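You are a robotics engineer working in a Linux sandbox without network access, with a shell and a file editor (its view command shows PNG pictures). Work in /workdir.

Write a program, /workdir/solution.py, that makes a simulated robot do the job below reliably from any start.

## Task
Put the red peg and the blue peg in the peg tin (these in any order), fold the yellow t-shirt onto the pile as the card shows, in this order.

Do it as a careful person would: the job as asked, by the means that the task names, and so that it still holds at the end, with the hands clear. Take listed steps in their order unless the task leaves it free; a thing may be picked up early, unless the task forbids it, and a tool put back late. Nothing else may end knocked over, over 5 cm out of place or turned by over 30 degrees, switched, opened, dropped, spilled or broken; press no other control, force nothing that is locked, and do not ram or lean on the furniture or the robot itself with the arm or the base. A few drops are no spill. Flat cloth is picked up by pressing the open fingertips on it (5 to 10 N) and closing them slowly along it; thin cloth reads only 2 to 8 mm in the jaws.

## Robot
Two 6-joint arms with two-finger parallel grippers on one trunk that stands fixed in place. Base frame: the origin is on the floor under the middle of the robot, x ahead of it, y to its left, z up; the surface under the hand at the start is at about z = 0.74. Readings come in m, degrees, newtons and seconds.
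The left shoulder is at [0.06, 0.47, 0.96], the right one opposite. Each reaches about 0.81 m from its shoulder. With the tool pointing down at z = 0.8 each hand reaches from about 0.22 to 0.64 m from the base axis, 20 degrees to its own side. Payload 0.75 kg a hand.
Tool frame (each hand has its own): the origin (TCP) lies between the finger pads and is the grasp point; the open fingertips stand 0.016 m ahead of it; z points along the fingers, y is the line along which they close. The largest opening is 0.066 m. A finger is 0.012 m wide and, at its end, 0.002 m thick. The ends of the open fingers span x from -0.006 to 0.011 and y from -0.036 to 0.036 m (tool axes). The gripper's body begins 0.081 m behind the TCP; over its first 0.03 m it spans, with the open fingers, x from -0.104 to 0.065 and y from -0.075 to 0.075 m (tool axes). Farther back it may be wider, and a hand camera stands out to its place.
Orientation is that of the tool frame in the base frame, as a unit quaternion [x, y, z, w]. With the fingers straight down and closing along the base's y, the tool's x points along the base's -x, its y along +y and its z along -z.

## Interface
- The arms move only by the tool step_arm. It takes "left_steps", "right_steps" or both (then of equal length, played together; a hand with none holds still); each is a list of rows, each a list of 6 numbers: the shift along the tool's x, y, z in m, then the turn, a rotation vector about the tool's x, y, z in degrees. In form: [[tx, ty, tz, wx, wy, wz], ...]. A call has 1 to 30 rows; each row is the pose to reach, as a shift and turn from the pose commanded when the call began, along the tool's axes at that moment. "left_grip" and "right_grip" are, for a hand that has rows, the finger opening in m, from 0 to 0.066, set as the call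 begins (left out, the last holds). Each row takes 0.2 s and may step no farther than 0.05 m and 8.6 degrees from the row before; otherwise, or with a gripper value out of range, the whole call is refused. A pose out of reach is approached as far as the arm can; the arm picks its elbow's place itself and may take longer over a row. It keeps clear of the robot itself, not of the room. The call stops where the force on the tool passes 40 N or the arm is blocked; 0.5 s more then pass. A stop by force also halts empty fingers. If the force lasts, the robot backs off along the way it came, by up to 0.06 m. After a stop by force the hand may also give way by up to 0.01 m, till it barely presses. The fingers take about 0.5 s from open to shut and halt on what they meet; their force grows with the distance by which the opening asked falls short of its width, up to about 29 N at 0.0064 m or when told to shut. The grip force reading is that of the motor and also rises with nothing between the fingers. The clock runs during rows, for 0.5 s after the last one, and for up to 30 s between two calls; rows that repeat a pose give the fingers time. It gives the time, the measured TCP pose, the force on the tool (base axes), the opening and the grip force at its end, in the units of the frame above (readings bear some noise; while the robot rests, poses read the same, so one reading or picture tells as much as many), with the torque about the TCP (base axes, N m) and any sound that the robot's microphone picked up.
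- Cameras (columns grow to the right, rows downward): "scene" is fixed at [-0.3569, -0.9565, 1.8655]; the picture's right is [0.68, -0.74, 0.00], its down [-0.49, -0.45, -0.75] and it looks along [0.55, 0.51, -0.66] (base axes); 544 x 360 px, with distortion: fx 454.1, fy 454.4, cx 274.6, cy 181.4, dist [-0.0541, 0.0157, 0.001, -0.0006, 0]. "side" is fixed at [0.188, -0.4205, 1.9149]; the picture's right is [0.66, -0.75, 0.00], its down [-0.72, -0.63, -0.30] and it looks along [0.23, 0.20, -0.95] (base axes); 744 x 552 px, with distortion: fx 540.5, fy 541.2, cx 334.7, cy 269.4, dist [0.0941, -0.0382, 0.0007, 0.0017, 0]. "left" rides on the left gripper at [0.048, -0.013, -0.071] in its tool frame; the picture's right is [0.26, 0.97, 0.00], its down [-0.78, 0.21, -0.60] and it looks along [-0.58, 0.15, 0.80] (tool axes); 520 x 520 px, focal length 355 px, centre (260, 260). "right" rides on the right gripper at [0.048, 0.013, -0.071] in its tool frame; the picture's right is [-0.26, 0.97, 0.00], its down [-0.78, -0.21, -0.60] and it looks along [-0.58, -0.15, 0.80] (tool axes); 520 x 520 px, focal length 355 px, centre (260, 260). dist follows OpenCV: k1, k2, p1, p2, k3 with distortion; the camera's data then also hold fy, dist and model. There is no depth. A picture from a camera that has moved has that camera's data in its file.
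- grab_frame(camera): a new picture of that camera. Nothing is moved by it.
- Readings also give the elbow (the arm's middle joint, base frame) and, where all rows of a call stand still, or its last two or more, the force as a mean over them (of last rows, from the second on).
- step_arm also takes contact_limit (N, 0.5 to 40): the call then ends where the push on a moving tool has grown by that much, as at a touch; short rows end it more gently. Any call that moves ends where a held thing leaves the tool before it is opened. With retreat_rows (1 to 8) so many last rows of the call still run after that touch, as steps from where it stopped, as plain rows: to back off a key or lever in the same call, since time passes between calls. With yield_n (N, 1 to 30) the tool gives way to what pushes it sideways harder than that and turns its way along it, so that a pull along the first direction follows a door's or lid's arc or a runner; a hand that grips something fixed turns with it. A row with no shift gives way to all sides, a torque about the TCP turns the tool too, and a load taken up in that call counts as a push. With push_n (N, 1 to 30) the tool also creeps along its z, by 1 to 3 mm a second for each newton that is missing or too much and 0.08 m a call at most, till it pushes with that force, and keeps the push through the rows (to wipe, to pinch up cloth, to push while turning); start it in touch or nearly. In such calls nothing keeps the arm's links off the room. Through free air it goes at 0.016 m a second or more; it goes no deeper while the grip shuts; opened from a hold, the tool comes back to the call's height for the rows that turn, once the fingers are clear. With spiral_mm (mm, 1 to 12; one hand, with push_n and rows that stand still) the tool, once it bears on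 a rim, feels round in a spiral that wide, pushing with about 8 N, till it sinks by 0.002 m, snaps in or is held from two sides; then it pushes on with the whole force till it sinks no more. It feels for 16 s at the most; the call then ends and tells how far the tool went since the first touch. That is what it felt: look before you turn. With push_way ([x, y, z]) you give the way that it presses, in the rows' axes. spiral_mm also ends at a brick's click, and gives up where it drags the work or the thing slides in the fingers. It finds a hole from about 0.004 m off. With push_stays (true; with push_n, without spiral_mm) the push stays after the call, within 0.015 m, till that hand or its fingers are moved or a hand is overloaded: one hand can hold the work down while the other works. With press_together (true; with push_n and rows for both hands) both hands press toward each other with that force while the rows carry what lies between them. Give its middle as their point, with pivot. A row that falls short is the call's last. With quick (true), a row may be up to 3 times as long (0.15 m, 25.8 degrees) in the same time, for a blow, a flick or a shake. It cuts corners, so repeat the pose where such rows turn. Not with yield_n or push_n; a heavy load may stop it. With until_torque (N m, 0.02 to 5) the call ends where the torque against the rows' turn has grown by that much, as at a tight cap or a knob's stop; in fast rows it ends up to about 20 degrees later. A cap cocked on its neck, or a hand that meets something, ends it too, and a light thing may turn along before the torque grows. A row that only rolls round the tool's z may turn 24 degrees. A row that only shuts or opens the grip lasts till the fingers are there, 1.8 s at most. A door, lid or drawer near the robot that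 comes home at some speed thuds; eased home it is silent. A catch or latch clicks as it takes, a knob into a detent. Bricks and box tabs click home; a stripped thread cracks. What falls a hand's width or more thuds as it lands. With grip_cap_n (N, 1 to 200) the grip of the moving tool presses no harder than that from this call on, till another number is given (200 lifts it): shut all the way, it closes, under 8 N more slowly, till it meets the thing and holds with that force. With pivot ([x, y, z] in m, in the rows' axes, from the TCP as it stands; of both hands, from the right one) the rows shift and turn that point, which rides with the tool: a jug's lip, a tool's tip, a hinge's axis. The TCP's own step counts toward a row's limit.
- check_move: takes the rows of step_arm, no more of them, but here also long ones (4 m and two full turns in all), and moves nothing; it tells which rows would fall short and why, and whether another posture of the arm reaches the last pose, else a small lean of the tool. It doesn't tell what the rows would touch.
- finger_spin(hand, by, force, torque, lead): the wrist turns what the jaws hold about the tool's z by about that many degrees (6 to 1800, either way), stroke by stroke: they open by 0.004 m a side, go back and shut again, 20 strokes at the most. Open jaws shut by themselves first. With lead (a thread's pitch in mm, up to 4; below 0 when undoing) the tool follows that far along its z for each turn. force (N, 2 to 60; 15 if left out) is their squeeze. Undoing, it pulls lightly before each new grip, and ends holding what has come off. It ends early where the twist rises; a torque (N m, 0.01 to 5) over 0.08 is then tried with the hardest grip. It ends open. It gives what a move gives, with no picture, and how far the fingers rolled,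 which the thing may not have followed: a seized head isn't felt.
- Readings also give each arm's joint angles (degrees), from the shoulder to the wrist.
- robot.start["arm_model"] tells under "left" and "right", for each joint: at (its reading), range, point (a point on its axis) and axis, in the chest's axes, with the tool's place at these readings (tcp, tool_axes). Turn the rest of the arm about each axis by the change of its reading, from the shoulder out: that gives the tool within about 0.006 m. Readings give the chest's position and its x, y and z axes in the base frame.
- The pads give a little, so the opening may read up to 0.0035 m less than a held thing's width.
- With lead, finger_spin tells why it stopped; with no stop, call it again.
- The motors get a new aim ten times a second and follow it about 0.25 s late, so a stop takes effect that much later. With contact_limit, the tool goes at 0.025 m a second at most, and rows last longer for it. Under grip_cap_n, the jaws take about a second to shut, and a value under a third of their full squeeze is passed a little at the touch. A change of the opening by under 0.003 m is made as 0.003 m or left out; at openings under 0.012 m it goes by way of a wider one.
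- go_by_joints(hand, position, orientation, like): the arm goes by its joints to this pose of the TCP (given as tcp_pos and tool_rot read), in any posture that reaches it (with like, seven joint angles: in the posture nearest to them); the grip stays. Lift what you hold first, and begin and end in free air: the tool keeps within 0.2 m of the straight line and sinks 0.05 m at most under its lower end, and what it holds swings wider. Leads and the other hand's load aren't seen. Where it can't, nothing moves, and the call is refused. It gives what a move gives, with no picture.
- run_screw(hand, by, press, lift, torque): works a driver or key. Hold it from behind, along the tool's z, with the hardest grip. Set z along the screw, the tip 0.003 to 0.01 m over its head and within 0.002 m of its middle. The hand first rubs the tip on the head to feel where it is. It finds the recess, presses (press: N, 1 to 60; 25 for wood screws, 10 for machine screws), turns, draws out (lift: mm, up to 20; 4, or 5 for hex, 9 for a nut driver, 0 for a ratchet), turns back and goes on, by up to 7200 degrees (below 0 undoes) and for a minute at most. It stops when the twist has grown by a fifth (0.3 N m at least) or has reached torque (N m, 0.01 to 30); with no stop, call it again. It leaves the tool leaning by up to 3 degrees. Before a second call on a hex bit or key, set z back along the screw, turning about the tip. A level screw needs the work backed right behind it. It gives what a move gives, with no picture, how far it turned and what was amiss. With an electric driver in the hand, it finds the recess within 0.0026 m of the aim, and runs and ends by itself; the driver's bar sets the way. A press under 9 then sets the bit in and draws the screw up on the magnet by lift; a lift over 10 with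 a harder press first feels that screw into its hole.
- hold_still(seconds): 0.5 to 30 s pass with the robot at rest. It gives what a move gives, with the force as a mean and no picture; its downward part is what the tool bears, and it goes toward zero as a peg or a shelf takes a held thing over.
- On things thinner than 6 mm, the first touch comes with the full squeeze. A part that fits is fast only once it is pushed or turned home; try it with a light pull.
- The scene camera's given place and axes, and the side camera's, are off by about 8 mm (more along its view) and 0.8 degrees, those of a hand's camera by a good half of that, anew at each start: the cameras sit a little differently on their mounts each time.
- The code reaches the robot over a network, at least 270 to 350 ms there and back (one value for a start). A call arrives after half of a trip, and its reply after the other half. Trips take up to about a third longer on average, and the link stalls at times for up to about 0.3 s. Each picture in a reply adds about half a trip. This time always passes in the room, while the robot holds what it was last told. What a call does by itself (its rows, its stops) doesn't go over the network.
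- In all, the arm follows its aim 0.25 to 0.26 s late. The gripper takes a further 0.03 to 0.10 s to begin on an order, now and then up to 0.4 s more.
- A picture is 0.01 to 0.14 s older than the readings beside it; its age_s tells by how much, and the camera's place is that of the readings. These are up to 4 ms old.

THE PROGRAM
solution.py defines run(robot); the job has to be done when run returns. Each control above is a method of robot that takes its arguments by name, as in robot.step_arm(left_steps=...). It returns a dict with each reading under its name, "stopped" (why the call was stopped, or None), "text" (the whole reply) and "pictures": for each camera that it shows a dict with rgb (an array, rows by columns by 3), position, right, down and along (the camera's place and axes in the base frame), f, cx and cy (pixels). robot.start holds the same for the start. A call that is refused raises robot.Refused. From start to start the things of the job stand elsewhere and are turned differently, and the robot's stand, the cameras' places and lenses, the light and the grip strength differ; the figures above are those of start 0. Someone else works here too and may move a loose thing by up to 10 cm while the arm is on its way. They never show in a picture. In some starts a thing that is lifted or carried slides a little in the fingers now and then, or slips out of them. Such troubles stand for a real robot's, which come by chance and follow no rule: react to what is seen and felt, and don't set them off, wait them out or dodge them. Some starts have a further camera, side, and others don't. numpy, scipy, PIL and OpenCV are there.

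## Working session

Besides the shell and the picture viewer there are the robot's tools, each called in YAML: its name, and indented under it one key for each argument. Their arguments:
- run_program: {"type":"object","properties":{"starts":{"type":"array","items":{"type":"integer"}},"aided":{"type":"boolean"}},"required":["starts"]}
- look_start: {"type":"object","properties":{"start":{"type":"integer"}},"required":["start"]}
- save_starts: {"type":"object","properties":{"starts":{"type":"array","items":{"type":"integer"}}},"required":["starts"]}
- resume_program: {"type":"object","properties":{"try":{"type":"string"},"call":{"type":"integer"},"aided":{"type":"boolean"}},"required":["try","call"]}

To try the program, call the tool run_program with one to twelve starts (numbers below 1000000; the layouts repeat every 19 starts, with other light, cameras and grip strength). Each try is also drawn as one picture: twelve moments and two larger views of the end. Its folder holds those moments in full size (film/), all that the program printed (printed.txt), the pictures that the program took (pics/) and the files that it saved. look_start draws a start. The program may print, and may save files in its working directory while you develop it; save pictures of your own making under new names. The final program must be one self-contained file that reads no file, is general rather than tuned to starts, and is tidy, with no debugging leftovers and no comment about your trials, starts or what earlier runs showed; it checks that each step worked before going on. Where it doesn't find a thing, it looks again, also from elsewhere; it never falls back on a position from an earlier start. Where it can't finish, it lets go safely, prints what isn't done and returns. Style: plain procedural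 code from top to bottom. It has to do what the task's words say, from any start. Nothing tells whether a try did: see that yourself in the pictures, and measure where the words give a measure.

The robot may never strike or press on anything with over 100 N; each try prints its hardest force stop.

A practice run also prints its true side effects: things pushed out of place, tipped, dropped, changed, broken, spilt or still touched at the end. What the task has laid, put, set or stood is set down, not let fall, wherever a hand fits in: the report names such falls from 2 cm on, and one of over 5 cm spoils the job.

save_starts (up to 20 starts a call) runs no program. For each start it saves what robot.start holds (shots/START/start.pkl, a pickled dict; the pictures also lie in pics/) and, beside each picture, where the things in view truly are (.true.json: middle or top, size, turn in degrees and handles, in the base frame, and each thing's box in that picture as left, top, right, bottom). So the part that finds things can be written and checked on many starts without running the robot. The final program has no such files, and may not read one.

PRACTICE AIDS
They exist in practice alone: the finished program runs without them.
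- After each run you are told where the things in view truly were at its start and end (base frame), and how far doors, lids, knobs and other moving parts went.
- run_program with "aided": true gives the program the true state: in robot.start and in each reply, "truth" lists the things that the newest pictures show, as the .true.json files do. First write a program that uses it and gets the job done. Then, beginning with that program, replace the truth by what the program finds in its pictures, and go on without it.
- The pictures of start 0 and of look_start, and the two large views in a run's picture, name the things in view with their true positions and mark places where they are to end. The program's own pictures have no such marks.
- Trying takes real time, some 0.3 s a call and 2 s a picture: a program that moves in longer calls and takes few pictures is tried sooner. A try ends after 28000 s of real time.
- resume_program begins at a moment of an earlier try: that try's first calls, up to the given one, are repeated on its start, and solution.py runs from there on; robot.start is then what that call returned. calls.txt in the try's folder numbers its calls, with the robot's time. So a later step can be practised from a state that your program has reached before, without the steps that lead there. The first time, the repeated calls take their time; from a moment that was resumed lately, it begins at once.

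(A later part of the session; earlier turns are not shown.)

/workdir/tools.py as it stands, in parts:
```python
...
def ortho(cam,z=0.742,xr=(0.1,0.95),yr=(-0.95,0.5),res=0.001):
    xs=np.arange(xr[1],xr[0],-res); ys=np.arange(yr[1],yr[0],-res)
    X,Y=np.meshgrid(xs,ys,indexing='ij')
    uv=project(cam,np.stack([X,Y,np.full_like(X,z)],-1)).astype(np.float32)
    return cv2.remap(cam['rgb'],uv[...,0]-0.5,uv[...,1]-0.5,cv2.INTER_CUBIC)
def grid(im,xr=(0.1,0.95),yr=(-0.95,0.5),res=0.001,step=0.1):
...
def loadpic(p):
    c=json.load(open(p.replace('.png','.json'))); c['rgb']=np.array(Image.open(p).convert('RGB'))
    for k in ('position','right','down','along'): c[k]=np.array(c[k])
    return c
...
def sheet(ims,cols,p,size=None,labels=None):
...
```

run_program:
  starts: [0,2,19,38]
  aided: true

```text
start 0: the program ran to its end; ended at 38 s after 28 calls; force stops 0; side effects: none; picture: runs/003_start0/film.png
truly, at the start (base frame, m): red peg middle [0.324, 0.203, 0.748], turned -159.0 degrees; wash tin top [0.395, 0.07, 0.744], turned -90.0 degrees; blue peg middle [0.28, 0.014, 0.748], turned 105.0 degrees; yellow t-shirt middle [0.431, -0.28, 0.742], its own corners (two of the hem, then the upper outer ends) [[0.209, -0.458, 0.742], [0.191, -0.126, 0.742], [0.533, -0.022, 0.743], [0.559, -0.526, 0.743]], the middle of its top edge [0.634, -0.269, 0.742], 100% lying open; peg tin middle [0.395, 0.07, 0.757], turned -90.0 degrees
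truly, at the end (base frame, m): red peg middle [0.324, 0.203, 0.748], turned -159.0 degrees; wash tin top [0.395, 0.07, 0.744], turned -90.0 degrees; blue peg middle [0.28, 0.014, 0.748], turned 105.0 degrees; yellow t-shirt middle [0.431, -0.28, 0.742], its own corners (two of the hem, then the upper outer ends) [[0.209, -0.458, 0.742], [0.191, -0.126, 0.742], [0.533, -0.022, 0.743], [0.559, -0.526, 0.743]], the middle of its top edge [0.634, -0.269, 0.742], 100% lying open; peg tin middle [0.395, 0.07, 0.757], turned -90.0 degrees
1] F=[0.4, 1.1, 4.0] gap=0.066 gf=0.2 stop=None pics=[]
[33.8, 6.2, 0.0, 114.5, 3.7, 73.1, 12.3] [ 33.7855   6.0676 114.5862  73.1519]
look t=7.5 p=[ 0.3002 -0.2938  0.9935] p-c=[ 0.2 -1.8 -6.5] rot=[-0.3  0.7 -0.2] F=[0.9, 0.7, -5.3] gap=0.066 gf=0.1 stop=None pics=[]
[33.8, 0.1, 0.0, 104.3, 3.7, 91.1, 13.5] [ 33.768   -0.0657 104.3553  91.0345]
look t=10.2 p=[ 0.2986 -0.4906  1.0759] p-c=[-1.4  1.4 -4.1] rot=[0.8 0.8 0.1] F=[0.4, -1.0, -4.4] gap=0.066 gf=0.2 stop=None pics=[]
[-5.2, -18.7, 0.0, 106.5, 0.3, 98.1, -5.3] [ -5.1576 -18.7776 106.574   98.0971]
look t=12.7 p=[ 0.3483 -0.64    1.0477] p-c=[-1.7  2.  -2.3] rot=[1.2 0.4 0.4] F=[-6.1, 3.7, -3.6] gap=0.066 gf=0.1 stop=None pics=[]
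[-30.9, -0.7, 0.0, 93.5, 0.7, 93.2, -1.3] [-30.9286  -0.8253  93.5336  93.2181]
look t=15.0 p=[ 0.3998 -0.4923  1.0021] p-c=[-0.2 -0.3  2.1] rot=[ 0.7  0.1 -0.3] F=[3.7, -1.5, 3.5] gap=0.066 gf=0.0 stop=None pics=[]
[-4.2, -2.3, 0.0, 103.9, 0.7, 78.6, -4.0] [ -4.1529  -2.4374 104.0045  78.5958]
look t=17.4 p=[ 0.3973 -0.2914  0.9992] p-c=[-2.7  0.6 -0.8] rot=[0.2 0.3 0. ] F=[-8.1, -4.6, -3.2] gap=0.066 gf=0.1 stop=None pics=[]
[27.8, 5.4, 0.0, 95.0, 0.3, 79.8, 27.7] [27.7111  5.263  95.1062 79.8288]
look t=19.8 p=[ 0.2999 -0.144   0.9986] p-c=[-0.1 -2.  -1.4] rot=[ 0.1  0.  -0. ] F=[-5.0, -6.8, -2.7] gap=0.066 gf=0.0 stop=None pics=[]
[53.6, 9.5, 0.0, 89.6, 0.2, 80.9, 13.5] [53.6039  9.4278 89.6788 80.83  ]
look t=22.4 p=[ 0.4168 -0.1437  0.9503] p-c=[-3.2 -1.7  0.3] rot=[-0.2  0.4  0.1] F=[-6.7, -7.1, -1.7] gap=0.066 gf=0.0 stop=None pics=[]
[45.3, 22.1, 0.0, 81.1, -7.4, 70.4, 47.3] [45.3314 21.9502 81.2128 70.3357]
look t=26.4 p=[ 0.4189 -0.1429  0.9508] p-c=[-1.1 -0.9  0.8] rot=[-0.1  0.1 -0. ] F=[-9.0, -7.6, -2.7] gap=0.066 gf=0.0 stop=None pics=[]
[42.3, 27.3, 0.0, 72.1, 0.0, 80.9, -47.7] [42.3481 27.0909 72.2959 80.7277]
look t=28.8 p=[ 0.3521 -0.2908  1.049 ] p-c=[ 2.1  1.2 -1. ] rot=[-0.1  0.1 -0.2] F=[7.7, 4.0, 2.0] gap=0.066 gf=0.0 stop=None pics=[]
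[31.6, -3.1, 0.0, 95.8, -0.1, 87.4, -58.4] [31.5441 -3.1545 95.7923 87.4737]
look t=34.0 p=[ 0.3505 -0.2917  1.0474] p-c=[ 0.5  0.3 -2.6] rot=[-0.1  0.2  0.3] F=[7.4, 5.2, 3.0] gap=0.066 gf=0.1 stop=None pics=[]
[31.5, -3.3, 0.0, 96.3, 0.0, 87.3, 91.1] [31.5456 -3.3895 96.3671 87.2785]
look t=37.6 p=[ 0.3012 -0.2926  1.0932] p-c=[ 1.2 -0.6 -6.8] rot=[-0.5  0.7 -0.4] F=[0.6, 0.2, -6.1] gap=0.066 gf=0.1 stop=None pics=[]
[35.4, -7.4, 0.0, 92.3, 1.5, 100.9, 15.9] [ 35.4383  -7.4675  92.3156 100.864 ]
1798337524.2507598

start 2: the program ran to its end; ended at 39 s after 28 calls; force stops 0; side effects: none; picture: runs/003_start2/film.png
truly, at the start (base frame, m): red peg middle [0.291, 0.068, 0.748], turned -33.0 degrees; wash tin top [0.445, 0.12, 0.744], turned -90.0 degrees; blue peg middle [0.454, 0.281, 0.748], turned 5.0 degrees; yellow t-shirt middle [0.481, -0.23, 0.742], its own corners (two of the hem, then the upper outer ends) [[0.259, -0.408, 0.742], [0.241, -0.076, 0.742], [0.583, 0.028, 0.743], [0.609, -0.476, 0.743]], the middle of its top edge [0.684, -0.219, 0.742], 100% lying open; peg tin middle [0.445, 0.12, 0.757], turned -90.0 degrees
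truly, at the end (base frame, m): red peg middle [0.291, 0.068, 0.748], turned -33.0 degrees; wash tin top [0.445, 0.12, 0.744], turned -90.0 degrees; blue peg middle [0.454, 0.281, 0.748], turned 5.0 degrees; yellow t-shirt middle [0.481, -0.23, 0.742], its own corners (two of the hem, then the upper outer ends) [[0.259, -0.408, 0.742], [0.241, -0.076, 0.742], [0.583, 0.028, 0.743], [0.609, -0.476, 0.743]], the middle of its top edge [0.684, -0.219, 0.742], 100% lying open; peg tin middle [0.445, 0.12, 0.757], turned -90.0 degrees
 rot=[ 0.5 -0.7  0.2] F=[1.2, 1.5, 3.1] gap=0.066 gf=0.0 stop=None pics=[]
[36.1, 17.6, 0.0, 97.8, 4.1, 78.3, 14.6] [36.0637 17.4902 97.972  78.1968]
look t=7.7 p=[ 0.3488 -0.2421  0.9918] p-c=[-1.2 -0.1 -8.2] rot=[-0.5  0.9  0.4] F=[0.3, 0.8, -3.8] gap=0.066 gf=0.0 stop=None pics=[]
[36.0, 13.1, 0.0, 87.5, 4.1, 94.9, 15.5] [36.0352 13.004  87.5095 94.9722]
look t=10.3 p=[ 0.3496 -0.4398  1.0756] p-c=[-0.4  2.2 -4.4] rot=[0.7 0.4 0.1] F=[5.1, 0.6, -0.5] gap=0.066 gf=0.1 stop=None pics=[]
[5.1, -9.4, 0.0, 97.7, 1.2, 97.0, 5.1] [ 5.1552 -9.4806 97.7695 97.0151]
look t=12.8 p=[ 0.3953 -0.5888  1.047 ] p-c=[-4.7  3.2 -3. ] rot=[0.8 0.5 0.2] F=[-6.6, 2.5, -3.4] gap=0.066 gf=0.1 stop=None pics=[]
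[-20.4, 3.0, 0.0, 89.0, 1.5, 93.6, 9.4] [-20.3084   2.9986  88.9972  93.6662]
look t=15.3 p=[ 0.4491 -0.4417  1.0034] p-c=[-0.9  0.3  3.4] rot=[ 0.9  0.1 -0.2] F=[-2.5, 0.3, 2.0] gap=0.066 gf=0.0 stop=None pics=[]
[3.7, 6.7, 0.0, 92.5, 1.0, 80.9, 3.7] [ 3.6871  6.6088 92.5377 80.9082]
look t=17.7 p=[ 0.4478 -0.2435  1.0006] p-c=[-2.2 -1.5  0.6] rot=[0.3 0.5 0.2] F=[-8.7, -5.0, -3.2] gap=0.066 gf=0.0 stop=None pics=[]
[30.0, 18.3, 0.0, 76.7, 0.6, 85.2, 29.6] [30.0531 18.262  76.6069 85.357 ]
look t=20.2 p=[ 0.3495 -0.0932  1.0004] p-c=[-0.5 -1.2  0.4] rot=[-0.1 -0.1 -0.1] F=[-7.9, -9.6, -3.6] gap=0.066 gf=0.1 stop=None pics=[]
[52.5, 23.7, 0.0, 68.3, -0.1, 88.0, 12.6] [52.5311 23.6377 68.3373 87.9901]
look t=22.9 p=[ 0.4671 -0.0937  0.9507] p-c=[-2.9 -1.7  0.7] rot=[-0.1  0.5  0.3] F=[-10.5, -10.7, -2.3] gap=0.066 gf=0.0 stop=None pics=[]
[45.2, 37.9, 0.0, 54.5, -6.9, 81.0, 45.5] [45.1962 37.7395 54.6566 80.9907]
look t=26.8 p=[ 0.4695 -0.0905  0.9519] p-c=[-0.5  1.5  1.9] rot=[-0.1 -0.2 -0.3] F=[-14.2, -12.8, -3.1] gap=0.066 gf=0.1 stop=None pics=[]
[42.9, 46.6, 0.0, 37.8, -0.3, 95.3, -46.8] [42.9032 46.6683 37.6506 95.5588]
look t=29.2 p=[ 0.4022 -0.2412  1.0448] p-c=[ 2.2  0.8 -5.2] rot=[-0.2  0.  -0.2] F=[8.8, 6.6, 2.0] gap=0.066 gf=0.1 stop=None pics=[]
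[33.8, 10.3, 0.0, 79.7, -0.1, 90.1, -56.0] [33.8326 10.159  79.8173 90.1141]
look t=34.7 p=[ 0.3997 -0.2414  1.0459] p-c=[-0.3  0.6 -4.1] rot=[-0.2  0.6  0.3] F=[2.6, 1.4, -1.1] gap=0.066 gf=0.1 stop=None pics=[]
[33.8, 10.1, 0.0, 79.7, 0.3, 90.7, 93.5] [33.8369 10.0869 79.7085 90.8186]
look t=38.4 p=[ 0.3522 -0.2424  1.0937] p-c=[ 2.2 -0.4 -6.3] rot=[-0.3  0.6 -0.4] F=[3.3, 2.4, -1.5] gap=0.066 gf=0.0 stop=None pics=[]
[37.0, 6.3, 0.0, 75.9, 1.7, 103.3, 17.7] [ 37.0248   6.2345  75.9035 103.326 ]
1798337523.2400975

start 19: the program ran to its end; ended at 38 s after 28 calls; force stops 0; side effects: none; picture: runs/003_start19/film.png
truly, at the start (base frame, m): red peg middle [0.324, 0.203, 0.748], turned -159.0 degrees; wash tin top [0.395, 0.07, 0.744], turned -90.0 degrees; blue peg middle [0.28, 0.014, 0.748], turned 105.0 degrees; yellow t-shirt middle [0.431, -0.279, 0.742], its own corners (two of the hem, then the upper outer ends) [[0.209, -0.458, 0.742], [0.191, -0.125, 0.742], [0.533, -0.021, 0.743], [0.559, -0.526, 0.743]], the middle of its top edge [0.634, -0.269, 0.742], 100% lying open; peg tin middle [0.395, 0.07, 0.757], turned -90.0 degrees
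truly, at the end (base frame, m): red peg middle [0.324, 0.203, 0.748], turned -159.0 degrees; wash tin top [0.395, 0.07, 0.744], turned -90.0 degrees; blue peg middle [0.28, 0.014, 0.748], turned 105.0 degrees; yellow t-shirt middle [0.431, -0.279, 0.742], its own corners (two of the hem, then the upper outer ends) [[0.209, -0.458, 0.742], [0.191, -0.125, 0.742], [0.533, -0.021, 0.743], [0.559, -0.526, 0.743]], the middle of its top edge [0.634, -0.269, 0.742], 100% lying open; peg tin middle [0.395, 0.07, 0.757], turned -90.0 degrees
 F=[2.2, 2.0, 3.2] gap=0.066 gf=0.2 stop=None pics=[]
[34.4, 6.2, 0.0, 114.4, 3.5, 73.1, 12.8] [ 34.3438   6.1286 114.512   73.1173]
look t=7.5 p=[ 0.2997 -0.2917  0.9941] p-c=[-0.3 -0.2 -5.9] rot=[-0.6  0.5  0.1] F=[0.8, 0.0, -5.1] gap=0.066 gf=0.1 stop=None pics=[]
[34.3, 0.1, 0.0, 104.0, 3.5, 91.2, 13.9] [ 34.3187   0.0779 104.0567  91.2059]
look t=10.2 p=[ 0.3005 -0.4888  1.074 ] p-c=[ 0.5  2.7 -6. ] rot=[ 0.7  0.8 -0.3] F=[0.7, 0.1, -5.0] gap=0.066 gf=0.0 stop=None pics=[]
[-4.7, -18.4, 0.0, 106.6, 0.3, 97.7, -4.5] [ -4.6542 -18.4699 106.6684  97.6825]
look t=12.6 p=[ 0.3464 -0.639   1.046 ] p-c=[-3.6  2.5 -4. ] rot=[1.3 0.5 0.2] F=[-6.1, 3.5, -2.9] gap=0.066 gf=0.1 stop=None pics=[]
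[-31.0, -1.0, 0.0, 94.2, 0.7, 93.0, -1.3] [-30.9952  -1.1216  94.2197  92.9687]
look t=15.1 p=[ 0.4013 -0.4901  1.0039] p-c=[1.3 1.4 3.9] rot=[ 0.7 -0.3 -0.3] F=[1.4, -0.7, 3.7] gap=0.066 gf=0.0 stop=None pics=[]
[-3.8, -2.4, 0.0, 103.7, 0.8, 78.5, -3.7] [ -3.7845  -2.5504 103.7854  78.4661]
look t=17.5 p=[ 0.3983 -0.2933  1.0008] p-c=[-1.7 -1.8  0.8] rot=[0.2 0.2 0.2] F=[-7.8, -4.0, -4.0] gap=0.066 gf=0.1 stop=None pics=[]
[27.4, 5.3, 0.0, 94.8, 0.3, 80.1, 27.2] [27.417   5.1454 94.9475 80.0057]
look t=19.9 p=[ 0.2974 -0.1426  1.0005] p-c=[-2.6 -1.1  0.5] rot=[-0.1 -0.1 -0.2] F=[-6.0, -6.8, -2.9] gap=0.066 gf=0.2 stop=None pics=[]
[54.1, 9.4, 0.0, 89.4, -0.2, 81.2, 14.3] [54.1326  9.3281 89.4476 81.1941]
look t=22.5 p=[ 0.4162 -0.1447  0.95  ] p-c=[-3.8 -3.2  0. ] rot=[-0.5  0.5  0.1] F=[-6.6, -6.6, -0.9] gap=0.066 gf=0.2 stop=None pics=[]
[45.3, 22.0, 0.0, 81.3, -7.5, 70.5, 47.2] [45.329  21.9089 81.3234 70.5182]
look t=26.4 p=[ 0.4188 -0.1419  0.951 ] p-c=[-1.2 -0.4  1. ] rot=[-0.2 -0.1 -0.1] F=[-8.7, -8.4, -2.5] gap=0.066 gf=0.0 stop=None pics=[]
[42.5, 27.3, 0.0, 72.1, -0.2, 80.7, -47.4] [42.5371 27.2037 72.0722 80.829 ]
look t=28.8 p=[ 0.3552 -0.29    1.0474] p-c=[ 5.2  1.5 -2.6] rot=[-0.1 -0.1  0. ] F=[7.9, 4.4, 2.2] gap=0.066 gf=0.1 stop=None pics=[]
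[31.5, -2.6, 0.0, 95.5, -0.2, 87.1, -58.5] [31.4375 -2.6552 95.5245 87.1039]
look t=34.1 p=[ 0.351  -0.2912  1.0476] p-c=[ 1.   0.3 -2.4] rot=[-0.1  0.2 -0. ] F=[4.9, 2.1, -0.1] gap=0.066 gf=0.1 stop=None pics=[]
[31.6, -3.2, 0.0, 96.1, 0.0, 87.3, 91.5] [31.5728 -3.2623 96.1837 87.3348]
look t=37.7 p=[ 0.3003 -0.2922  1.093 ] p-c=[ 0.3 -0.7 -7. ] rot=[-0.3  0.9 -0.3] F=[0.6, 0.3, -5.6] gap=0.066 gf=0.0 stop=None pics=[]
[35.4, -7.5, 0.0, 92.4, 1.7, 100.8, 16.0] [ 35.4339  -7.5631  92.4606 100.8185]
1798337525.2776952

start 38: the program ran to its end; ended at 37 s after 28 calls; force stops 0; side effects: none; picture: runs/003_start38/film.png
truly, at the start (base frame, m): red peg middle [0.324, 0.203, 0.748], turned -159.0 degrees; wash tin top [0.395, 0.07, 0.744], turned -90.0 degrees; blue peg middle [0.28, 0.014, 0.748], turned 105.0 degrees; yellow t-shirt middle [0.431, -0.28, 0.742], its own corners (two of the hem, then the upper outer ends) [[0.209, -0.458, 0.742], [0.191, -0.126, 0.742], [0.533, -0.022, 0.743], [0.559, -0.526, 0.743]], the middle of its top edge [0.634, -0.269, 0.742], 100% lying open; peg tin middle [0.395, 0.07, 0.757], turned -90.0 degrees
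truly, at the end (base frame, m): red peg middle [0.324, 0.203, 0.748], turned -159.0 degrees; wash tin top [0.395, 0.07, 0.744], turned -90.0 degrees; blue peg middle [0.28, 0.014, 0.748], turned 105.0 degrees; yellow t-shirt middle [0.431, -0.28, 0.742], its own corners (two of the hem, then the upper outer ends) [[0.209, -0.458, 0.742], [0.191, -0.126, 0.742], [0.533, -0.022, 0.743], [0.559, -0.526, 0.743]], the middle of its top edge [0.634, -0.269, 0.742], 100% lying open; peg tin middle [0.395, 0.07, 0.757], turned -90.0 degrees
F=[0.8, 1.9, 3.5] gap=0.066 gf=0.1 stop=None pics=[]
[34.0, 6.1, 0.0, 114.3, 3.8, 73.7, 12.3] [ 33.9846   6.0279 114.3273  73.7548]
look t=7.1 p=[ 0.2995 -0.2925  0.9944] p-c=[-0.5 -0.5 -5.6] rot=[-0.3  1.1  0.1] F=[0.2, 0.7, -5.4] gap=0.066 gf=0.1 stop=None pics=[]
[34.0, 0.2, 0.0, 104.0, 3.8, 91.5, 13.4] [ 33.9576   0.1355 103.9998  91.5074]
look t=9.6 p=[ 0.2983 -0.4906  1.0758] p-c=[-1.7  1.4 -4.2] rot=[0.8 1.  0.1] F=[-0.1, -0.1, -4.1] gap=0.066 gf=0.0 stop=None pics=[]
[-5.1, -18.7, 0.0, 106.5, 0.2, 98.2, -5.3] [ -5.1556 -18.7604 106.586   98.1818]
look t=11.9 p=[ 0.345  -0.6404  1.0463] p-c=[-5.   1.6 -3.7] rot=[1.2 0.9 0.4] F=[-6.5, 4.0, -3.9] gap=0.066 gf=0.1 stop=None pics=[]
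[-31.2, -1.0, 0.0, 94.1, 0.5, 93.2, -1.6] [-31.1245  -1.0383  94.081   93.2932]
look t=14.3 p=[ 0.4007 -0.4922  1.004 ] p-c=[ 0.7 -0.2  4. ] rot=[ 0.8  0.1 -0.3] F=[0.7, -0.1, 3.3] gap=0.066 gf=0.0 stop=None pics=[]
[-4.2, -2.3, 0.0, 103.5, 0.8, 79.0, -4.1] [ -4.1921  -2.3387 103.5207  78.9896]
look t=16.6 p=[ 0.3987 -0.2936  1.0041] p-c=[-1.3 -1.6  4.1] rot=[ 0.2  0.1 -0. ] F=[-8.7, -4.1, -4.0] gap=0.066 gf=0.1 stop=None pics=[]
[27.4, 5.1, 0.0, 94.4, 0.2, 80.5, 27.3] [27.377   5.0135 94.4781 80.5048]
look t=18.9 p=[ 0.2977 -0.1429  1.0011] p-c=[-2.3 -0.9  1.1] rot=[-0.1  0.1 -0.4] F=[-6.6, -7.2, -3.8] gap=0.066 gf=0.1 stop=None pics=[]
[54.0, 9.6, 0.0, 89.1, -0.1, 81.7, 14.2] [54.0095  9.4233 89.2017 81.5341]
look t=21.4 p=[ 0.4171 -0.1435  0.9505] p-c=[-2.9 -1.5  0.5] rot=[-0.2  0.5  0.1] F=[-6.6, -7.3, -2.1] gap=0.066 gf=0.0 stop=None pics=[]
[45.3, 22.2, 0.0, 80.9, -7.3, 70.5, 47.2] [45.2846 22.0648 80.979  70.5317]
look t=25.2 p=[ 0.4178 -0.1423  0.9516] p-c=[-2.2 -0.3  1.6] rot=[-0.3  0.  -0.1] F=[-8.9, -8.9, -2.1] gap=0.066 gf=0.2 stop=None pics=[]
[42.6, 27.2, 0.0, 72.1, -0.3, 81.0, -47.3] [42.584  27.0543 72.2016 80.9635]
look t=27.4 p=[ 0.3527 -0.2901  1.047 ] p-c=[ 2.7  1.9 -3. ] rot=[0.  0.2 0.1] F=[6.9, 4.7, 2.0] gap=0.066 gf=0.0 stop=None pics=[]
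[31.5, -2.9, 0.0, 95.9, 0.0, 87.1, -58.6] [31.5266 -2.9537 95.9445 87.1472]
look t=32.5 p=[ 0.3514 -0.2916  1.0471] p-c=[ 1.4  0.4 -2.9] rot=[-0.2  0.4  0.4] F=[5.8, 4.1, -0.3] gap=0.066 gf=0.1 stop=None pics=[]
[31.4, -3.0, 0.0, 96.1, 0.1, 87.4, 91.0] [31.4549 -3.1308 96.1294 87.4129]
look t=36.0 p=[ 0.3015 -0.2929  1.0939] p-c=[ 1.5 -0.9 -6.1] rot=[-0.6  0.8 -0.3] F=[0.9, -0.8, -4.9] gap=0.066 gf=0.1 stop=None pics=[]
[35.3, -7.3, 0.0, 92.0, 1.5, 101.1, 15.7] [ 35.3362  -7.3748  92.0899 101.1029]
1798337526.6343071
```

```bash
cd /workdir; ls runs; for d in runs/00[3-9]*; do echo $d; head -1 $d/printed.txt; tail -1 $d/printed.txt; done; cat runs/003*/printed.txt
```

```text
002_start9
003_start0
003_start19
003_start2
003_start38
runs/003_start0
1798337487.5423517
1798337524.2507598
runs/003_start19
1798337488.10254
1798337525.2776952
runs/003_start2
1798337488.26128
1798337523.2400975
runs/003_start38
1798337492.3892257
1798337526.6343071
1798337487.5423517
look t=1.4 p=[ 0.3041 -0.2899  1.0974] p-c=[ 4.1  2.1 -2.6] rot=[ 0.2 -0.3  0.1] F=[6.6, 5.6, 3.4] gap=0.066 gf=0.1 stop=None pics=[]
[35.5, -7.4, 0.0, 91.4, 1.4, 100.5, 15.7] [ 35.5292  -7.4797  91.447  100.4646]
look t=3.5 p=[ 0.3018 -0.2919  1.0025] p-c=[1.8 0.1 2.5] rot=[ 0.3 -0.9  0.3] F=[1.5, 1.9, 4.4] gap=0.066 gf=0.1 stop=None pics=[]
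[34.1, -1.1, 0.0, 103.5, 3.4, 91.2, 13.5] [ 34.1928  -1.1081 103.527   91.2132]
look t=5.5 p=[ 0.3041 -0.2919  0.9051] p-c=[4.1 0.1 5.1] rot=[ 0.4 -0.7 -0.1] F=[0.4, 1.1, 4.0] gap=0.066 gf=0.2 stop=None pics=[]
[33.8, 6.2, 0.0, 114.5, 3.7, 73.1, 12.3] [ 33.7855   6.0676 114.5862  73.1519]
look t=7.5 p=[ 0.3002 -0.2938  0.9935] p-c=[ 0.2 -1.8 -6.5] rot=[-0.3  0.7 -0.2] F=[0.9, 0.7, -5.3] gap=0.066 gf=0.1 stop=None pics=[]
[33.8, 0.1, 0.0, 104.3, 3.7, 91.1, 13.5] [ 33.768   -0.0657 104.3553  91.0345]
look t=10.2 p=[ 0.2986 -0.4906  1.0759] p-c=[-1.4  1.4 -4.1] rot=[0.8 0.8 0.1] F=[0.4, -1.0, -4.4] gap=0.066 gf=0.2 stop=None pics=[]
[-5.2, -18.7, 0.0, 106.5, 0.3, 98.1, -5.3] [ -5.1576 -18.7776 106.574   98.0971]
look t=12.7 p=[ 0.3483 -0.64    1.0477] p-c=[-1.7  2.  -2.3] rot=[1.2 0.4 0.4] F=[-6.1, 3.7, -3.6] gap=0.066 gf=0.1 stop=None pics=[]
[-30.9, -0.7, 0.0, 93.5, 0.7, 93.2, -1.3] [-30.9286  -0.8253  93.5336  93.2181]
look t=15.0 p=[ 0.3998 -0.4923  1.0021] p-c=[-0.2 -0.3  2.1] rot=[ 0.7  0.1 -0.3] F=[3.7, -1.5, 3.5] gap=0.066 gf=0.0 stop=None pics=[]
[-4.2, -2.3, 0.0, 103.9, 0.7, 78.6, -4.0] [ -4.1529  -2.4374 104.0045  78.5958]
look t=17.4 p=[ 0.3973 -0.2914  0.9992] p-c=[-2.7  0.6 -0.8] rot=[0.2 0.3 0. ] F=[-8.1, -4.6, -3.2] gap=0.066 gf=0.1 stop=None pics=[]
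[27.8, 5.4, 0.0, 95.0, 0.3, 79.8, 27.7] [27.7111  5.263  95.1062 79.8288]
look t=19.8 p=[ 0.2999 -0.144   0.9986] p-c=[-0.1 -2.  -1.4] rot=[ 0.1  0.  -0. ] F=[-5.0, -6.8, -2.7] gap=0.066 gf=0.0 stop=None pics=[]
[53.6, 9.5, 0.0, 89.6, 0.2, 80.9, 13.5] [53.6039  9.4278 89.6788 80.83  ]
look t=22.4 p=[ 0.4168 -0.1437  0.9503] p-c=[-3.2 -1.7  0.3] rot=[-0.2  0.4  0.1] F=[-6.7, -7.1, -1.7] gap=0.066 gf=0.0 stop=None pics=[]
[45.3, 22.1, 0.0, 81.1, -7.4, 70.4, 47.3] [45.3314 21.9502 81.2128 70.3357]
look t=26.4 p=[ 0.4189 -0.1429  0.9508] p-c=[-1.1 -0.9  0.8] rot=[-0.1  0.1 -0. ] F=[-9.0, -7.6, -2.7] gap=0.066 gf=0.0 stop=None pics=[]
[42.3, 27.3, 0.0, 72.1, 0.0, 80.9, -47.7] [42.3481 27.0909 72.2959 80.7277]
look t=28.8 p=[ 0.3521 -0.2908  1.049 ] p-c=[ 2.1  1.2 -1. ] rot=[-0.1  0.1 -0.2] F=[7.7, 4.0, 2.0] gap=0.066 gf=0.0 stop=None pics=[]
[31.6, -3.1, 0.0, 95.8, -0.1, 87.4, -58.4] [31.5441 -3.1545 95.7923 87.4737]
look t=34.0 p=[ 0.3505 -0.2917  1.0474] p-c=[ 0.5  0.3 -2.6] rot=[-0.1  0.2  0.3] F=[7.4, 5.2, 3.0] gap=0.066 gf=0.1 stop=None pics=[]
[31.5, -3.3, 0.0, 96.3, 0.0, 87.3, 91.1] [31.5456 -3.3895 96.3671 87.2785]
look t=37.6 p=[ 0.3012 -0.2926  1.0932] p-c=[ 1.2 -0.6 -6.8] rot=[-0.5  0.7 -0.4] F=[0.6, 0.2, -6.1] gap=0.066 gf=0.1 stop=None pics=[]
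[35.4, -7.4, 0.0, 92.3, 1.5, 100.9, 15.9] [ 35.4383  -7.4675  92.3156 100.864 ]
1798337524.2507598
1798337488.10254
look t=1.3 p=[ 0.3036 -0.2906  1.0985] p-c=[ 3.6  0.9 -1.5] rot=[ 0.1 -0.2 -0.1] F=[7.3, 4.6, 3.4] gap=0.066 gf=0.1 stop=None pics=[]
[35.5, -7.4, 0.0, 91.2, 1.3, 100.8, 15.8] [ 35.51    -7.5118  91.2773 100.8191]
look t=3.4 p=[ 0.2988 -0.292   1.0052] p-c=[-1.2 -0.5  5.2] rot=[ 0.3 -0.9  0.1] F=[0.7, 0.5, 3.9] gap=0.066 gf=0.1 stop=None pics=[]
[34.5, -1.6, 0.0, 103.6, 3.4, 91.6, 14.0] [ 34.4432  -1.6805 103.6754  91.6206]
look t=5.4 p=[ 0.303  -0.2896  0.905 ] p-c=[3.  1.9 5. ] rot=[ 0.2 -0.8 -0. ] F=[2.2, 2.0, 3.2] gap=0.066 gf=0.2 stop=None pics=[]
[34.4, 6.2, 0.0, 114.4, 3.5, 73.1, 12.8] [ 34.3438   6.1286 114.512   73.1173]
look t=7.5 p=[ 0.2997 -0.2917  0.9941] p-c=[-0.3 -0.2 -5.9] rot=[-0.6  0.5  0.1] F=[0.8, 0.0, -5.1] gap=0.066 gf=0.1 stop=None pics=[]
[34.3, 0.1, 0.0, 104.0, 3.5, 91.2, 13.9] [ 34.3187   0.0779 104.0567  91.2059]
look t=10.2 p=[ 0.3005 -0.4888  1.074 ] p-c=[ 0.5  2.7 -6. ] rot=[ 0.7  0.8 -0.3] F=[0.7, 0.1, -5.0] gap=0.066 gf=0.0 stop=None pics=[]
[-4.7, -18.4, 0.0, 106.6, 0.3, 97.7, -4.5] [ -4.6542 -18.4699 106.6684  97.6825]
look t=12.6 p=[ 0.3464 -0.639   1.046 ] p-c=[-3.6  2.5 -4. ] rot=[1.3 0.5 0.2] F=[-6.1, 3.5, -2.9] gap=0.066 gf=0.1 stop=None pics=[]
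[-31.0, -1.0, 0.0, 94.2, 0.7, 93.0, -1.3] [-30.9952  -1.1216  94.2197  92.9687]
look t=15.1 p=[ 0.4013 -0.4901  1.0039] p-c=[1.3 1.4 3.9] rot=[ 0.7 -0.3 -0.3] F=[1.4, -0.7, 3.7] gap=0.066 gf=0.0 stop=None pics=[]
[-3.8, -2.4, 0.0, 103.7, 0.8, 78.5, -3.7] [ -3.7845  -2.5504 103.7854  78.4661]
look t=17.5 p=[ 0.3983 -0.2933  1.0008] p-c=[-1.7 -1.8  0.8] rot=[0.2 0.2 0.2] F=[-7.8, -4.0, -4.0] gap=0.066 gf=0.1 stop=None pics=[]
[27.4, 5.3, 0.0, 94.8, 0.3, 80.1, 27.2] [27.417   5.1454 94.9475 80.0057]
look t=19.9 p=[ 0.2974 -0.1426  1.0005] p-c=[-2.6 -1.1  0.5] rot=[-0.1 -0.1 -0.2] F=[-6.0, -6.8, -2.9] gap=0.066 gf=0.2 stop=None pics=[]
[54.1, 9.4, 0.0, 89.4, -0.2, 81.2, 14.3] [54.1326  9.3281 89.4476 81.1941]
look t=22.5 p=[ 0.4162 -0.1447  0.95  ] p-c=[-3.8 -3.2  0. ] rot=[-0.5  0.5  0.1] F=[-6.6, -6.6, -0.9] gap=0.066 gf=0.2 stop=None pics=[]
[45.3, 22.0, 0.0, 81.3, -7.5, 70.5, 47.2] [45.329  21.9089 81.3234 70.5182]
look t=26.4 p=[ 0.4188 -0.1419  0.951 ] p-c=[-1.2 -0.4  1. ] rot=[-0.2 -0.1 -0.1] F=[-8.7, -8.4, -2.5] gap=0.066 gf=0.0 stop=None pics=[]
[42.5, 27.3, 0.0, 72.1, -0.2, 80.7, -47.4] [42.5371 27.2037 72.0722 80.829 ]
look t=28.8 p=[ 0.3552 -0.29    1.0474] p-c=[ 5.2  1.5 -2.6] rot=[-0.1 -0.1  0. ] F=[7.9, 4.4, 2.2] gap=0.066 gf=0.1 stop=None pics=[]
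[31.5, -2.6, 0.0, 95.5, -0.2, 87.1, -58.5] [31.4375 -2.6552 95.5245 87.1039]
look t=34.1 p=[ 0.351  -0.2912  1.0476] p-c=[ 1.   0.3 -2.4] rot=[-0.1  0.2 -0. ] F=[4.9, 2.1, -0.1] gap=0.066 gf=0.1 stop=None pics=[]
[31.6, -3.2, 0.0, 96.1, 0.0, 87.3, 91.5] [31.5728 -3.2623 96.1837 87.3348]
look t=37.7 p=[ 0.3003 -0.2922  1.093 ] p-c=[ 0.3 -0.7 -7. ] rot=[-0.3  0.9 -0.3] F=[0.6, 0.3, -5.6] gap=0.066 gf=0.0 stop=None pics=[]
[35.4, -7.5, 0.0, 92.4, 1.7, 100.8, 16.0] [ 35.4339  -7.5631  92.4606 100.8185]
1798337525.2776952
1798337488.26128
look t=1.4 p=[ 0.3506 -0.2392  1.0899] p-c=[  0.6   2.8 -10.1] rot=[-0.5  0.7 -0. ] F=[0.6, 1.1, -3.9] gap=0.066 gf=0.1 stop=None pics=[]
[37.6, 6.5, 0.0, 76.3, 1.6, 102.9, 17.9] [ 37.6271   6.4162  76.4077 102.833 ]
look t=3.5 p=[ 0.3508 -0.2407  1.0066] p-c=[0.8 1.3 6.6] rot=[ 0.4 -0.7  0.3] F=[0.0, 1.4, 3.5] gap=0.066 gf=0.0 stop=None pics=[]
[36.1, 11.9, 0.0, 86.0, 4.0, 95.8, 15.7] [36.1338 11.796  86.0374 95.8279]
look t=5.5 p=[ 0.3518 -0.2401  0.9052] p-c=[1.8 1.9 5.2] rot=[ 0.5 -0.7  0.2] F=[1.2, 1.5, 3.1] gap=0.066 gf=0.0 stop=None pics=[]
[36.1, 17.6, 0.0, 97.8, 4.1, 78.3, 14.6] [36.0637 17.4902 97.972  78.1968]
look t=7.7 p=[ 0.3488 -0.2421  0.9918] p-c=[-1.2 -0.1 -8.2] rot=[-0.5  0.9  0.4] F=[0.3, 0.8, -3.8] gap=0.066 gf=0.0 stop=None pics=[]
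[36.0, 13.1, 0.0, 87.5, 4.1, 94.9, 15.5] [36.0352 13.004  87.5095 94.9722]
look t=10.3 p=[ 0.3496 -0.4398  1.0756] p-c=[-0.4  2.2 -4.4] rot=[0.7 0.4 0.1] F=[5.1, 0.6, -0.5] gap=0.066 gf=0.1 stop=None pics=[]
[5.1, -9.4, 0.0, 97.7, 1.2, 97.0, 5.1] [ 5.1552 -9.4806 97.7695 97.0151]
look t=12.8 p=[ 0.3953 -0.5888  1.047 ] p-c=[-4.7  3.2 -3. ] rot=[0.8 0.5 0.2] F=[-6.6, 2.5, -3.4] gap=0.066 gf=0.1 stop=None pics=[]
[-20.4, 3.0, 0.0, 89.0, 1.5, 93.6, 9.4] [-20.3084   2.9986  88.9972  93.6662]
look t=15.3 p=[ 0.4491 -0.4417  1.0034] p-c=[-0.9  0.3  3.4] rot=[ 0.9  0.1 -0.2] F=[-2.5, 0.3, 2.0] gap=0.066 gf=0.0 stop=None pics=[]
[3.7, 6.7, 0.0, 92.5, 1.0, 80.9, 3.7] [ 3.6871  6.6088 92.5377 80.9082]
look t=17.7 p=[ 0.4478 -0.2435  1.0006] p-c=[-2.2 -1.5  0.6] rot=[0.3 0.5 0.2] F=[-8.7, -5.0, -3.2] gap=0.066 gf=0.0 stop=None pics=[]
[30.0, 18.3, 0.0, 76.7, 0.6, 85.2, 29.6] [30.0531 18.262  76.6069 85.357 ]
look t=20.2 p=[ 0.3495 -0.0932  1.0004] p-c=[-0.5 -1.2  0.4] rot=[-0.1 -0.1 -0.1] F=[-7.9, -9.6, -3.6] gap=0.066 gf=0.1 stop=None pics=[]
[52.5, 23.7, 0.0, 68.3, -0.1, 88.0, 12.6] [52.5311 23.6377 68.3373 87.9901]
look t=22.9 p=[ 0.4671 -0.0937  0.9507] p-c=[-2.9 -1.7  0.7] rot=[-0.1  0.5  0.3] F=[-10.5, -10.7, -2.3] gap=0.066 gf=0.0 stop=None pics=[]
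[45.2, 37.9, 0.0, 54.5, -6.9, 81.0, 45.5] [45.1962 37.7395 54.6566 80.9907]
look t=26.8 p=[ 0.4695 -0.0905  0.9519] p-c=[-0.5  1.5  1.9] rot=[-0.1 -0.2 -0.3] F=[-14.2, -12.8, -3.1] gap=0.066 gf=0.1 stop=None pics=[]
[42.9, 46.6, 0.0, 37.8, -0.3, 95.3, -46.8] [42.9032 46.6683 37.6506 95.5588]
look t=29.2 p=[ 0.4022 -0.2412  1.0448] p-c=[ 2.2  0.8 -5.2] rot=[-0.2  0.  -0.2] F=[8.8, 6.6, 2.0] gap=0.066 gf=0.1 stop=None pics=[]
[33.8, 10.3, 0.0, 79.7, -0.1, 90.1, -56.0] [33.8326 10.159  79.8173 90.1141]
look t=34.7 p=[ 0.3997 -0.2414  1.0459] p-c=[-0.3  0.6 -4.1] rot=[-0.2  0.6  0.3] F=[2.6, 1.4, -1.1] gap=0.066 gf=0.1 stop=None pics=[]
[33.8, 10.1, 0.0, 79.7, 0.3, 90.7, 93.5] [33.8369 10.0869 79.7085 90.8186]
look t=38.4 p=[ 0.3522 -0.2424  1.0937] p-c=[ 2.2 -0.4 -6.3] rot=[-0.3  0.6 -0.4] F=[3.3, 2.4, -1.5] gap=0.066 gf=0.0 stop=None pics=[]
[37.0, 6.3, 0.0, 75.9, 1.7, 103.3, 17.7] [ 37.0248   6.2345  75.9035 103.326 ]
1798337523.2400975
1798337492.3892257
look t=1.5 p=[ 0.3002 -0.2903  1.0946] p-c=[ 0.2  1.7 -5.4] rot=[-0.5  0.6 -0.3] F=[-0.2, -0.1, -3.7] gap=0.066 gf=0.0 stop=None pics=[]
[35.9, -7.3, 0.0, 91.9, 1.4, 101.1, 16.3] [ 35.9129  -7.4097  91.9776 101.0304]
look t=3.4 p=[ 0.3014 -0.2906  1.0052] p-c=[1.4 1.4 5.2] rot=[ 0.4 -0.5  0.1] F=[1.6, 1.4, 3.9] gap=0.066 gf=0.1 stop=None pics=[]
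[34.2, -0.8, 0.0, 102.8, 3.7, 92.0, 13.7] [ 34.1664  -0.9306 102.8584  92.0277]
look t=5.3 p=[ 0.3028 -0.2908  0.9068] p-c=[2.8 1.2 6.8] rot=[ 0.4 -0.4  0.1] F=[0.8, 1.9, 3.5] gap=0.066 gf=0.1 stop=None pics=[]
[34.0, 6.1, 0.0, 114.3, 3.8, 73.7, 12.3] [ 33.9846   6.0279 114.3273  73.7548]
look t=7.1 p=[ 0.2995 -0.2925  0.9944] p-c=[-0.5 -0.5 -5.6] rot=[-0.3  1.1  0.1] F=[0.2, 0.7, -5.4] gap=0.066 gf=0.1 stop=None pics=[]
[34.0, 0.2, 0.0, 104.0, 3.8, 91.5, 13.4] [ 33.9576   0.1355 103.9998  91.5074]
look t=9.6 p=[ 0.2983 -0.4906  1.0758] p-c=[-1.7  1.4 -4.2] rot=[0.8 1.  0.1] F=[-0.1, -0.1, -4.1] gap=0.066 gf=0.0 stop=None pics=[]
[-5.1, -18.7, 0.0, 106.5, 0.2, 98.2, -5.3] [ -5.1556 -18.7604 106.586   98.1818]
look t=11.9 p=[ 0.345  -0.6404  1.0463] p-c=[-5.   1.6 -3.7] rot=[1.2 0.9 0.4] F=[-6.5, 4.0, -3.9] gap=0.066 gf=0.1 stop=None pics=[]
[-31.2, -1.0, 0.0, 94.1, 0.5, 93.2, -1.6] [-31.1245  -1.0383  94.081   93.2932]
look t=14.3 p=[ 0.4007 -0.4922  1.004 ] p-c=[ 0.7 -0.2  4. ] rot=[ 0.8  0.1 -0.3] F=[0.7, -0.1, 3.3] gap=0.066 gf=0.0 stop=None pics=[]
[-4.2, -2.3, 0.0, 103.5, 0.8, 79.0, -4.1] [ -4.1921  -2.3387 103.5207  78.9896]
look t=16.6 p=[ 0.3987 -0.2936  1.0041] p-c=[-1.3 -1.6  4.1] rot=[ 0.2  0.1 -0. ] F=[-8.7, -4.1, -4.0] gap=0.066 gf=0.1 stop=None pics=[]
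[27.4, 5.1, 0.0, 94.4, 0.2, 80.5, 27.3] [27.377   5.0135 94.4781 80.5048]
look t=18.9 p=[ 0.2977 -0.1429  1.0011] p-c=[-2.3 -0.9  1.1] rot=[-0.1  0.1 -0.4] F=[-6.6, -7.2, -3.8] gap=0.066 gf=0.1 stop=None pics=[]
[54.0, 9.6, 0.0, 89.1, -0.1, 81.7, 14.2] [54.0095  9.4233 89.2017 81.5341]
look t=21.4 p=[ 0.4171 -0.1435  0.9505] p-c=[-2.9 -1.5  0.5] rot=[-0.2  0.5  0.1] F=[-6.6, -7.3, -2.1] gap=0.066 gf=0.0 stop=None pics=[]
[45.3, 22.2, 0.0, 80.9, -7.3, 70.5, 47.2] [45.2846 22.0648 80.979  70.5317]
look t=25.2 p=[ 0.4178 -0.1423  0.9516] p-c=[-2.2 -0.3  1.6] rot=[-0.3  0.  -0.1] F=[-8.9, -8.9, -2.1] gap=0.066 gf=0.2 stop=None pics=[]
[42.6, 27.2, 0.0, 72.1, -0.3, 81.0, -47.3] [42.584  27.0543 72.2016 80.9635]
look t=27.4 p=[ 0.3527 -0.2901  1.047 ] p-c=[ 2.7  1.9 -3. ] rot=[0.  0.2 0.1] F=[6.9, 4.7, 2.0] gap=0.066 gf=0.0 stop=None pics=[]
[31.5, -2.9, 0.0, 95.9, 0.0, 87.1, -58.6] [31.5266 -2.9537 95.9445 87.1472]
look t=32.5 p=[ 0.3514 -0.2916  1.0471] p-c=[ 1.4  0.4 -2.9] rot=[-0.2  0.4  0.4] F=[5.8, 4.1, -0.3] gap=0.066 gf=0.1 stop=None pics=[]
[31.4, -3.0, 0.0, 96.1, 0.1, 87.4, 91.0] [31.4549 -3.1308 96.1294 87.4129]
look t=36.0 p=[ 0.3015 -0.2929  1.0939] p-c=[ 1.5 -0.9 -6.1] rot=[-0.6  0.8 -0.3] F=[0.9, -0.8, -4.9] gap=0.066 gf=0.1 stop=None pics=[]
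[35.3, -7.3, 0.0, 92.0, 1.5, 101.1, 15.7] [ 35.3362  -7.3748  92.0899 101.1029]
1798337526.6343071
```

```bash
cd /workdir; ls runs/003_start0/pics | head -20; python3 -c "
from tools import *
ims=[grid(ortho(loadpic(f),xr=(0.1,0.9),yr=(-0.85,0.25),res=0.0025),xr=(0.1,0.9),yr=(-0.85,0.25),res=0.0025) for f in sorted(glob.glob('runs/003_start0/pics/*_right.png'))[1:13]]
sheet(ims,4,'v/a.png')
"
```

```text
000_left.json
000_left.png
000_right.json
000_right.png
000_scene.json
000_scene.png
000_side.json
000_side.png
002_right.json
002_right.png
004_right.json
004_right.png
007_right.json
007_right.png
009_right.json
009_right.png
011_right.json
011_right.png
014_right.json
014_right.png
```

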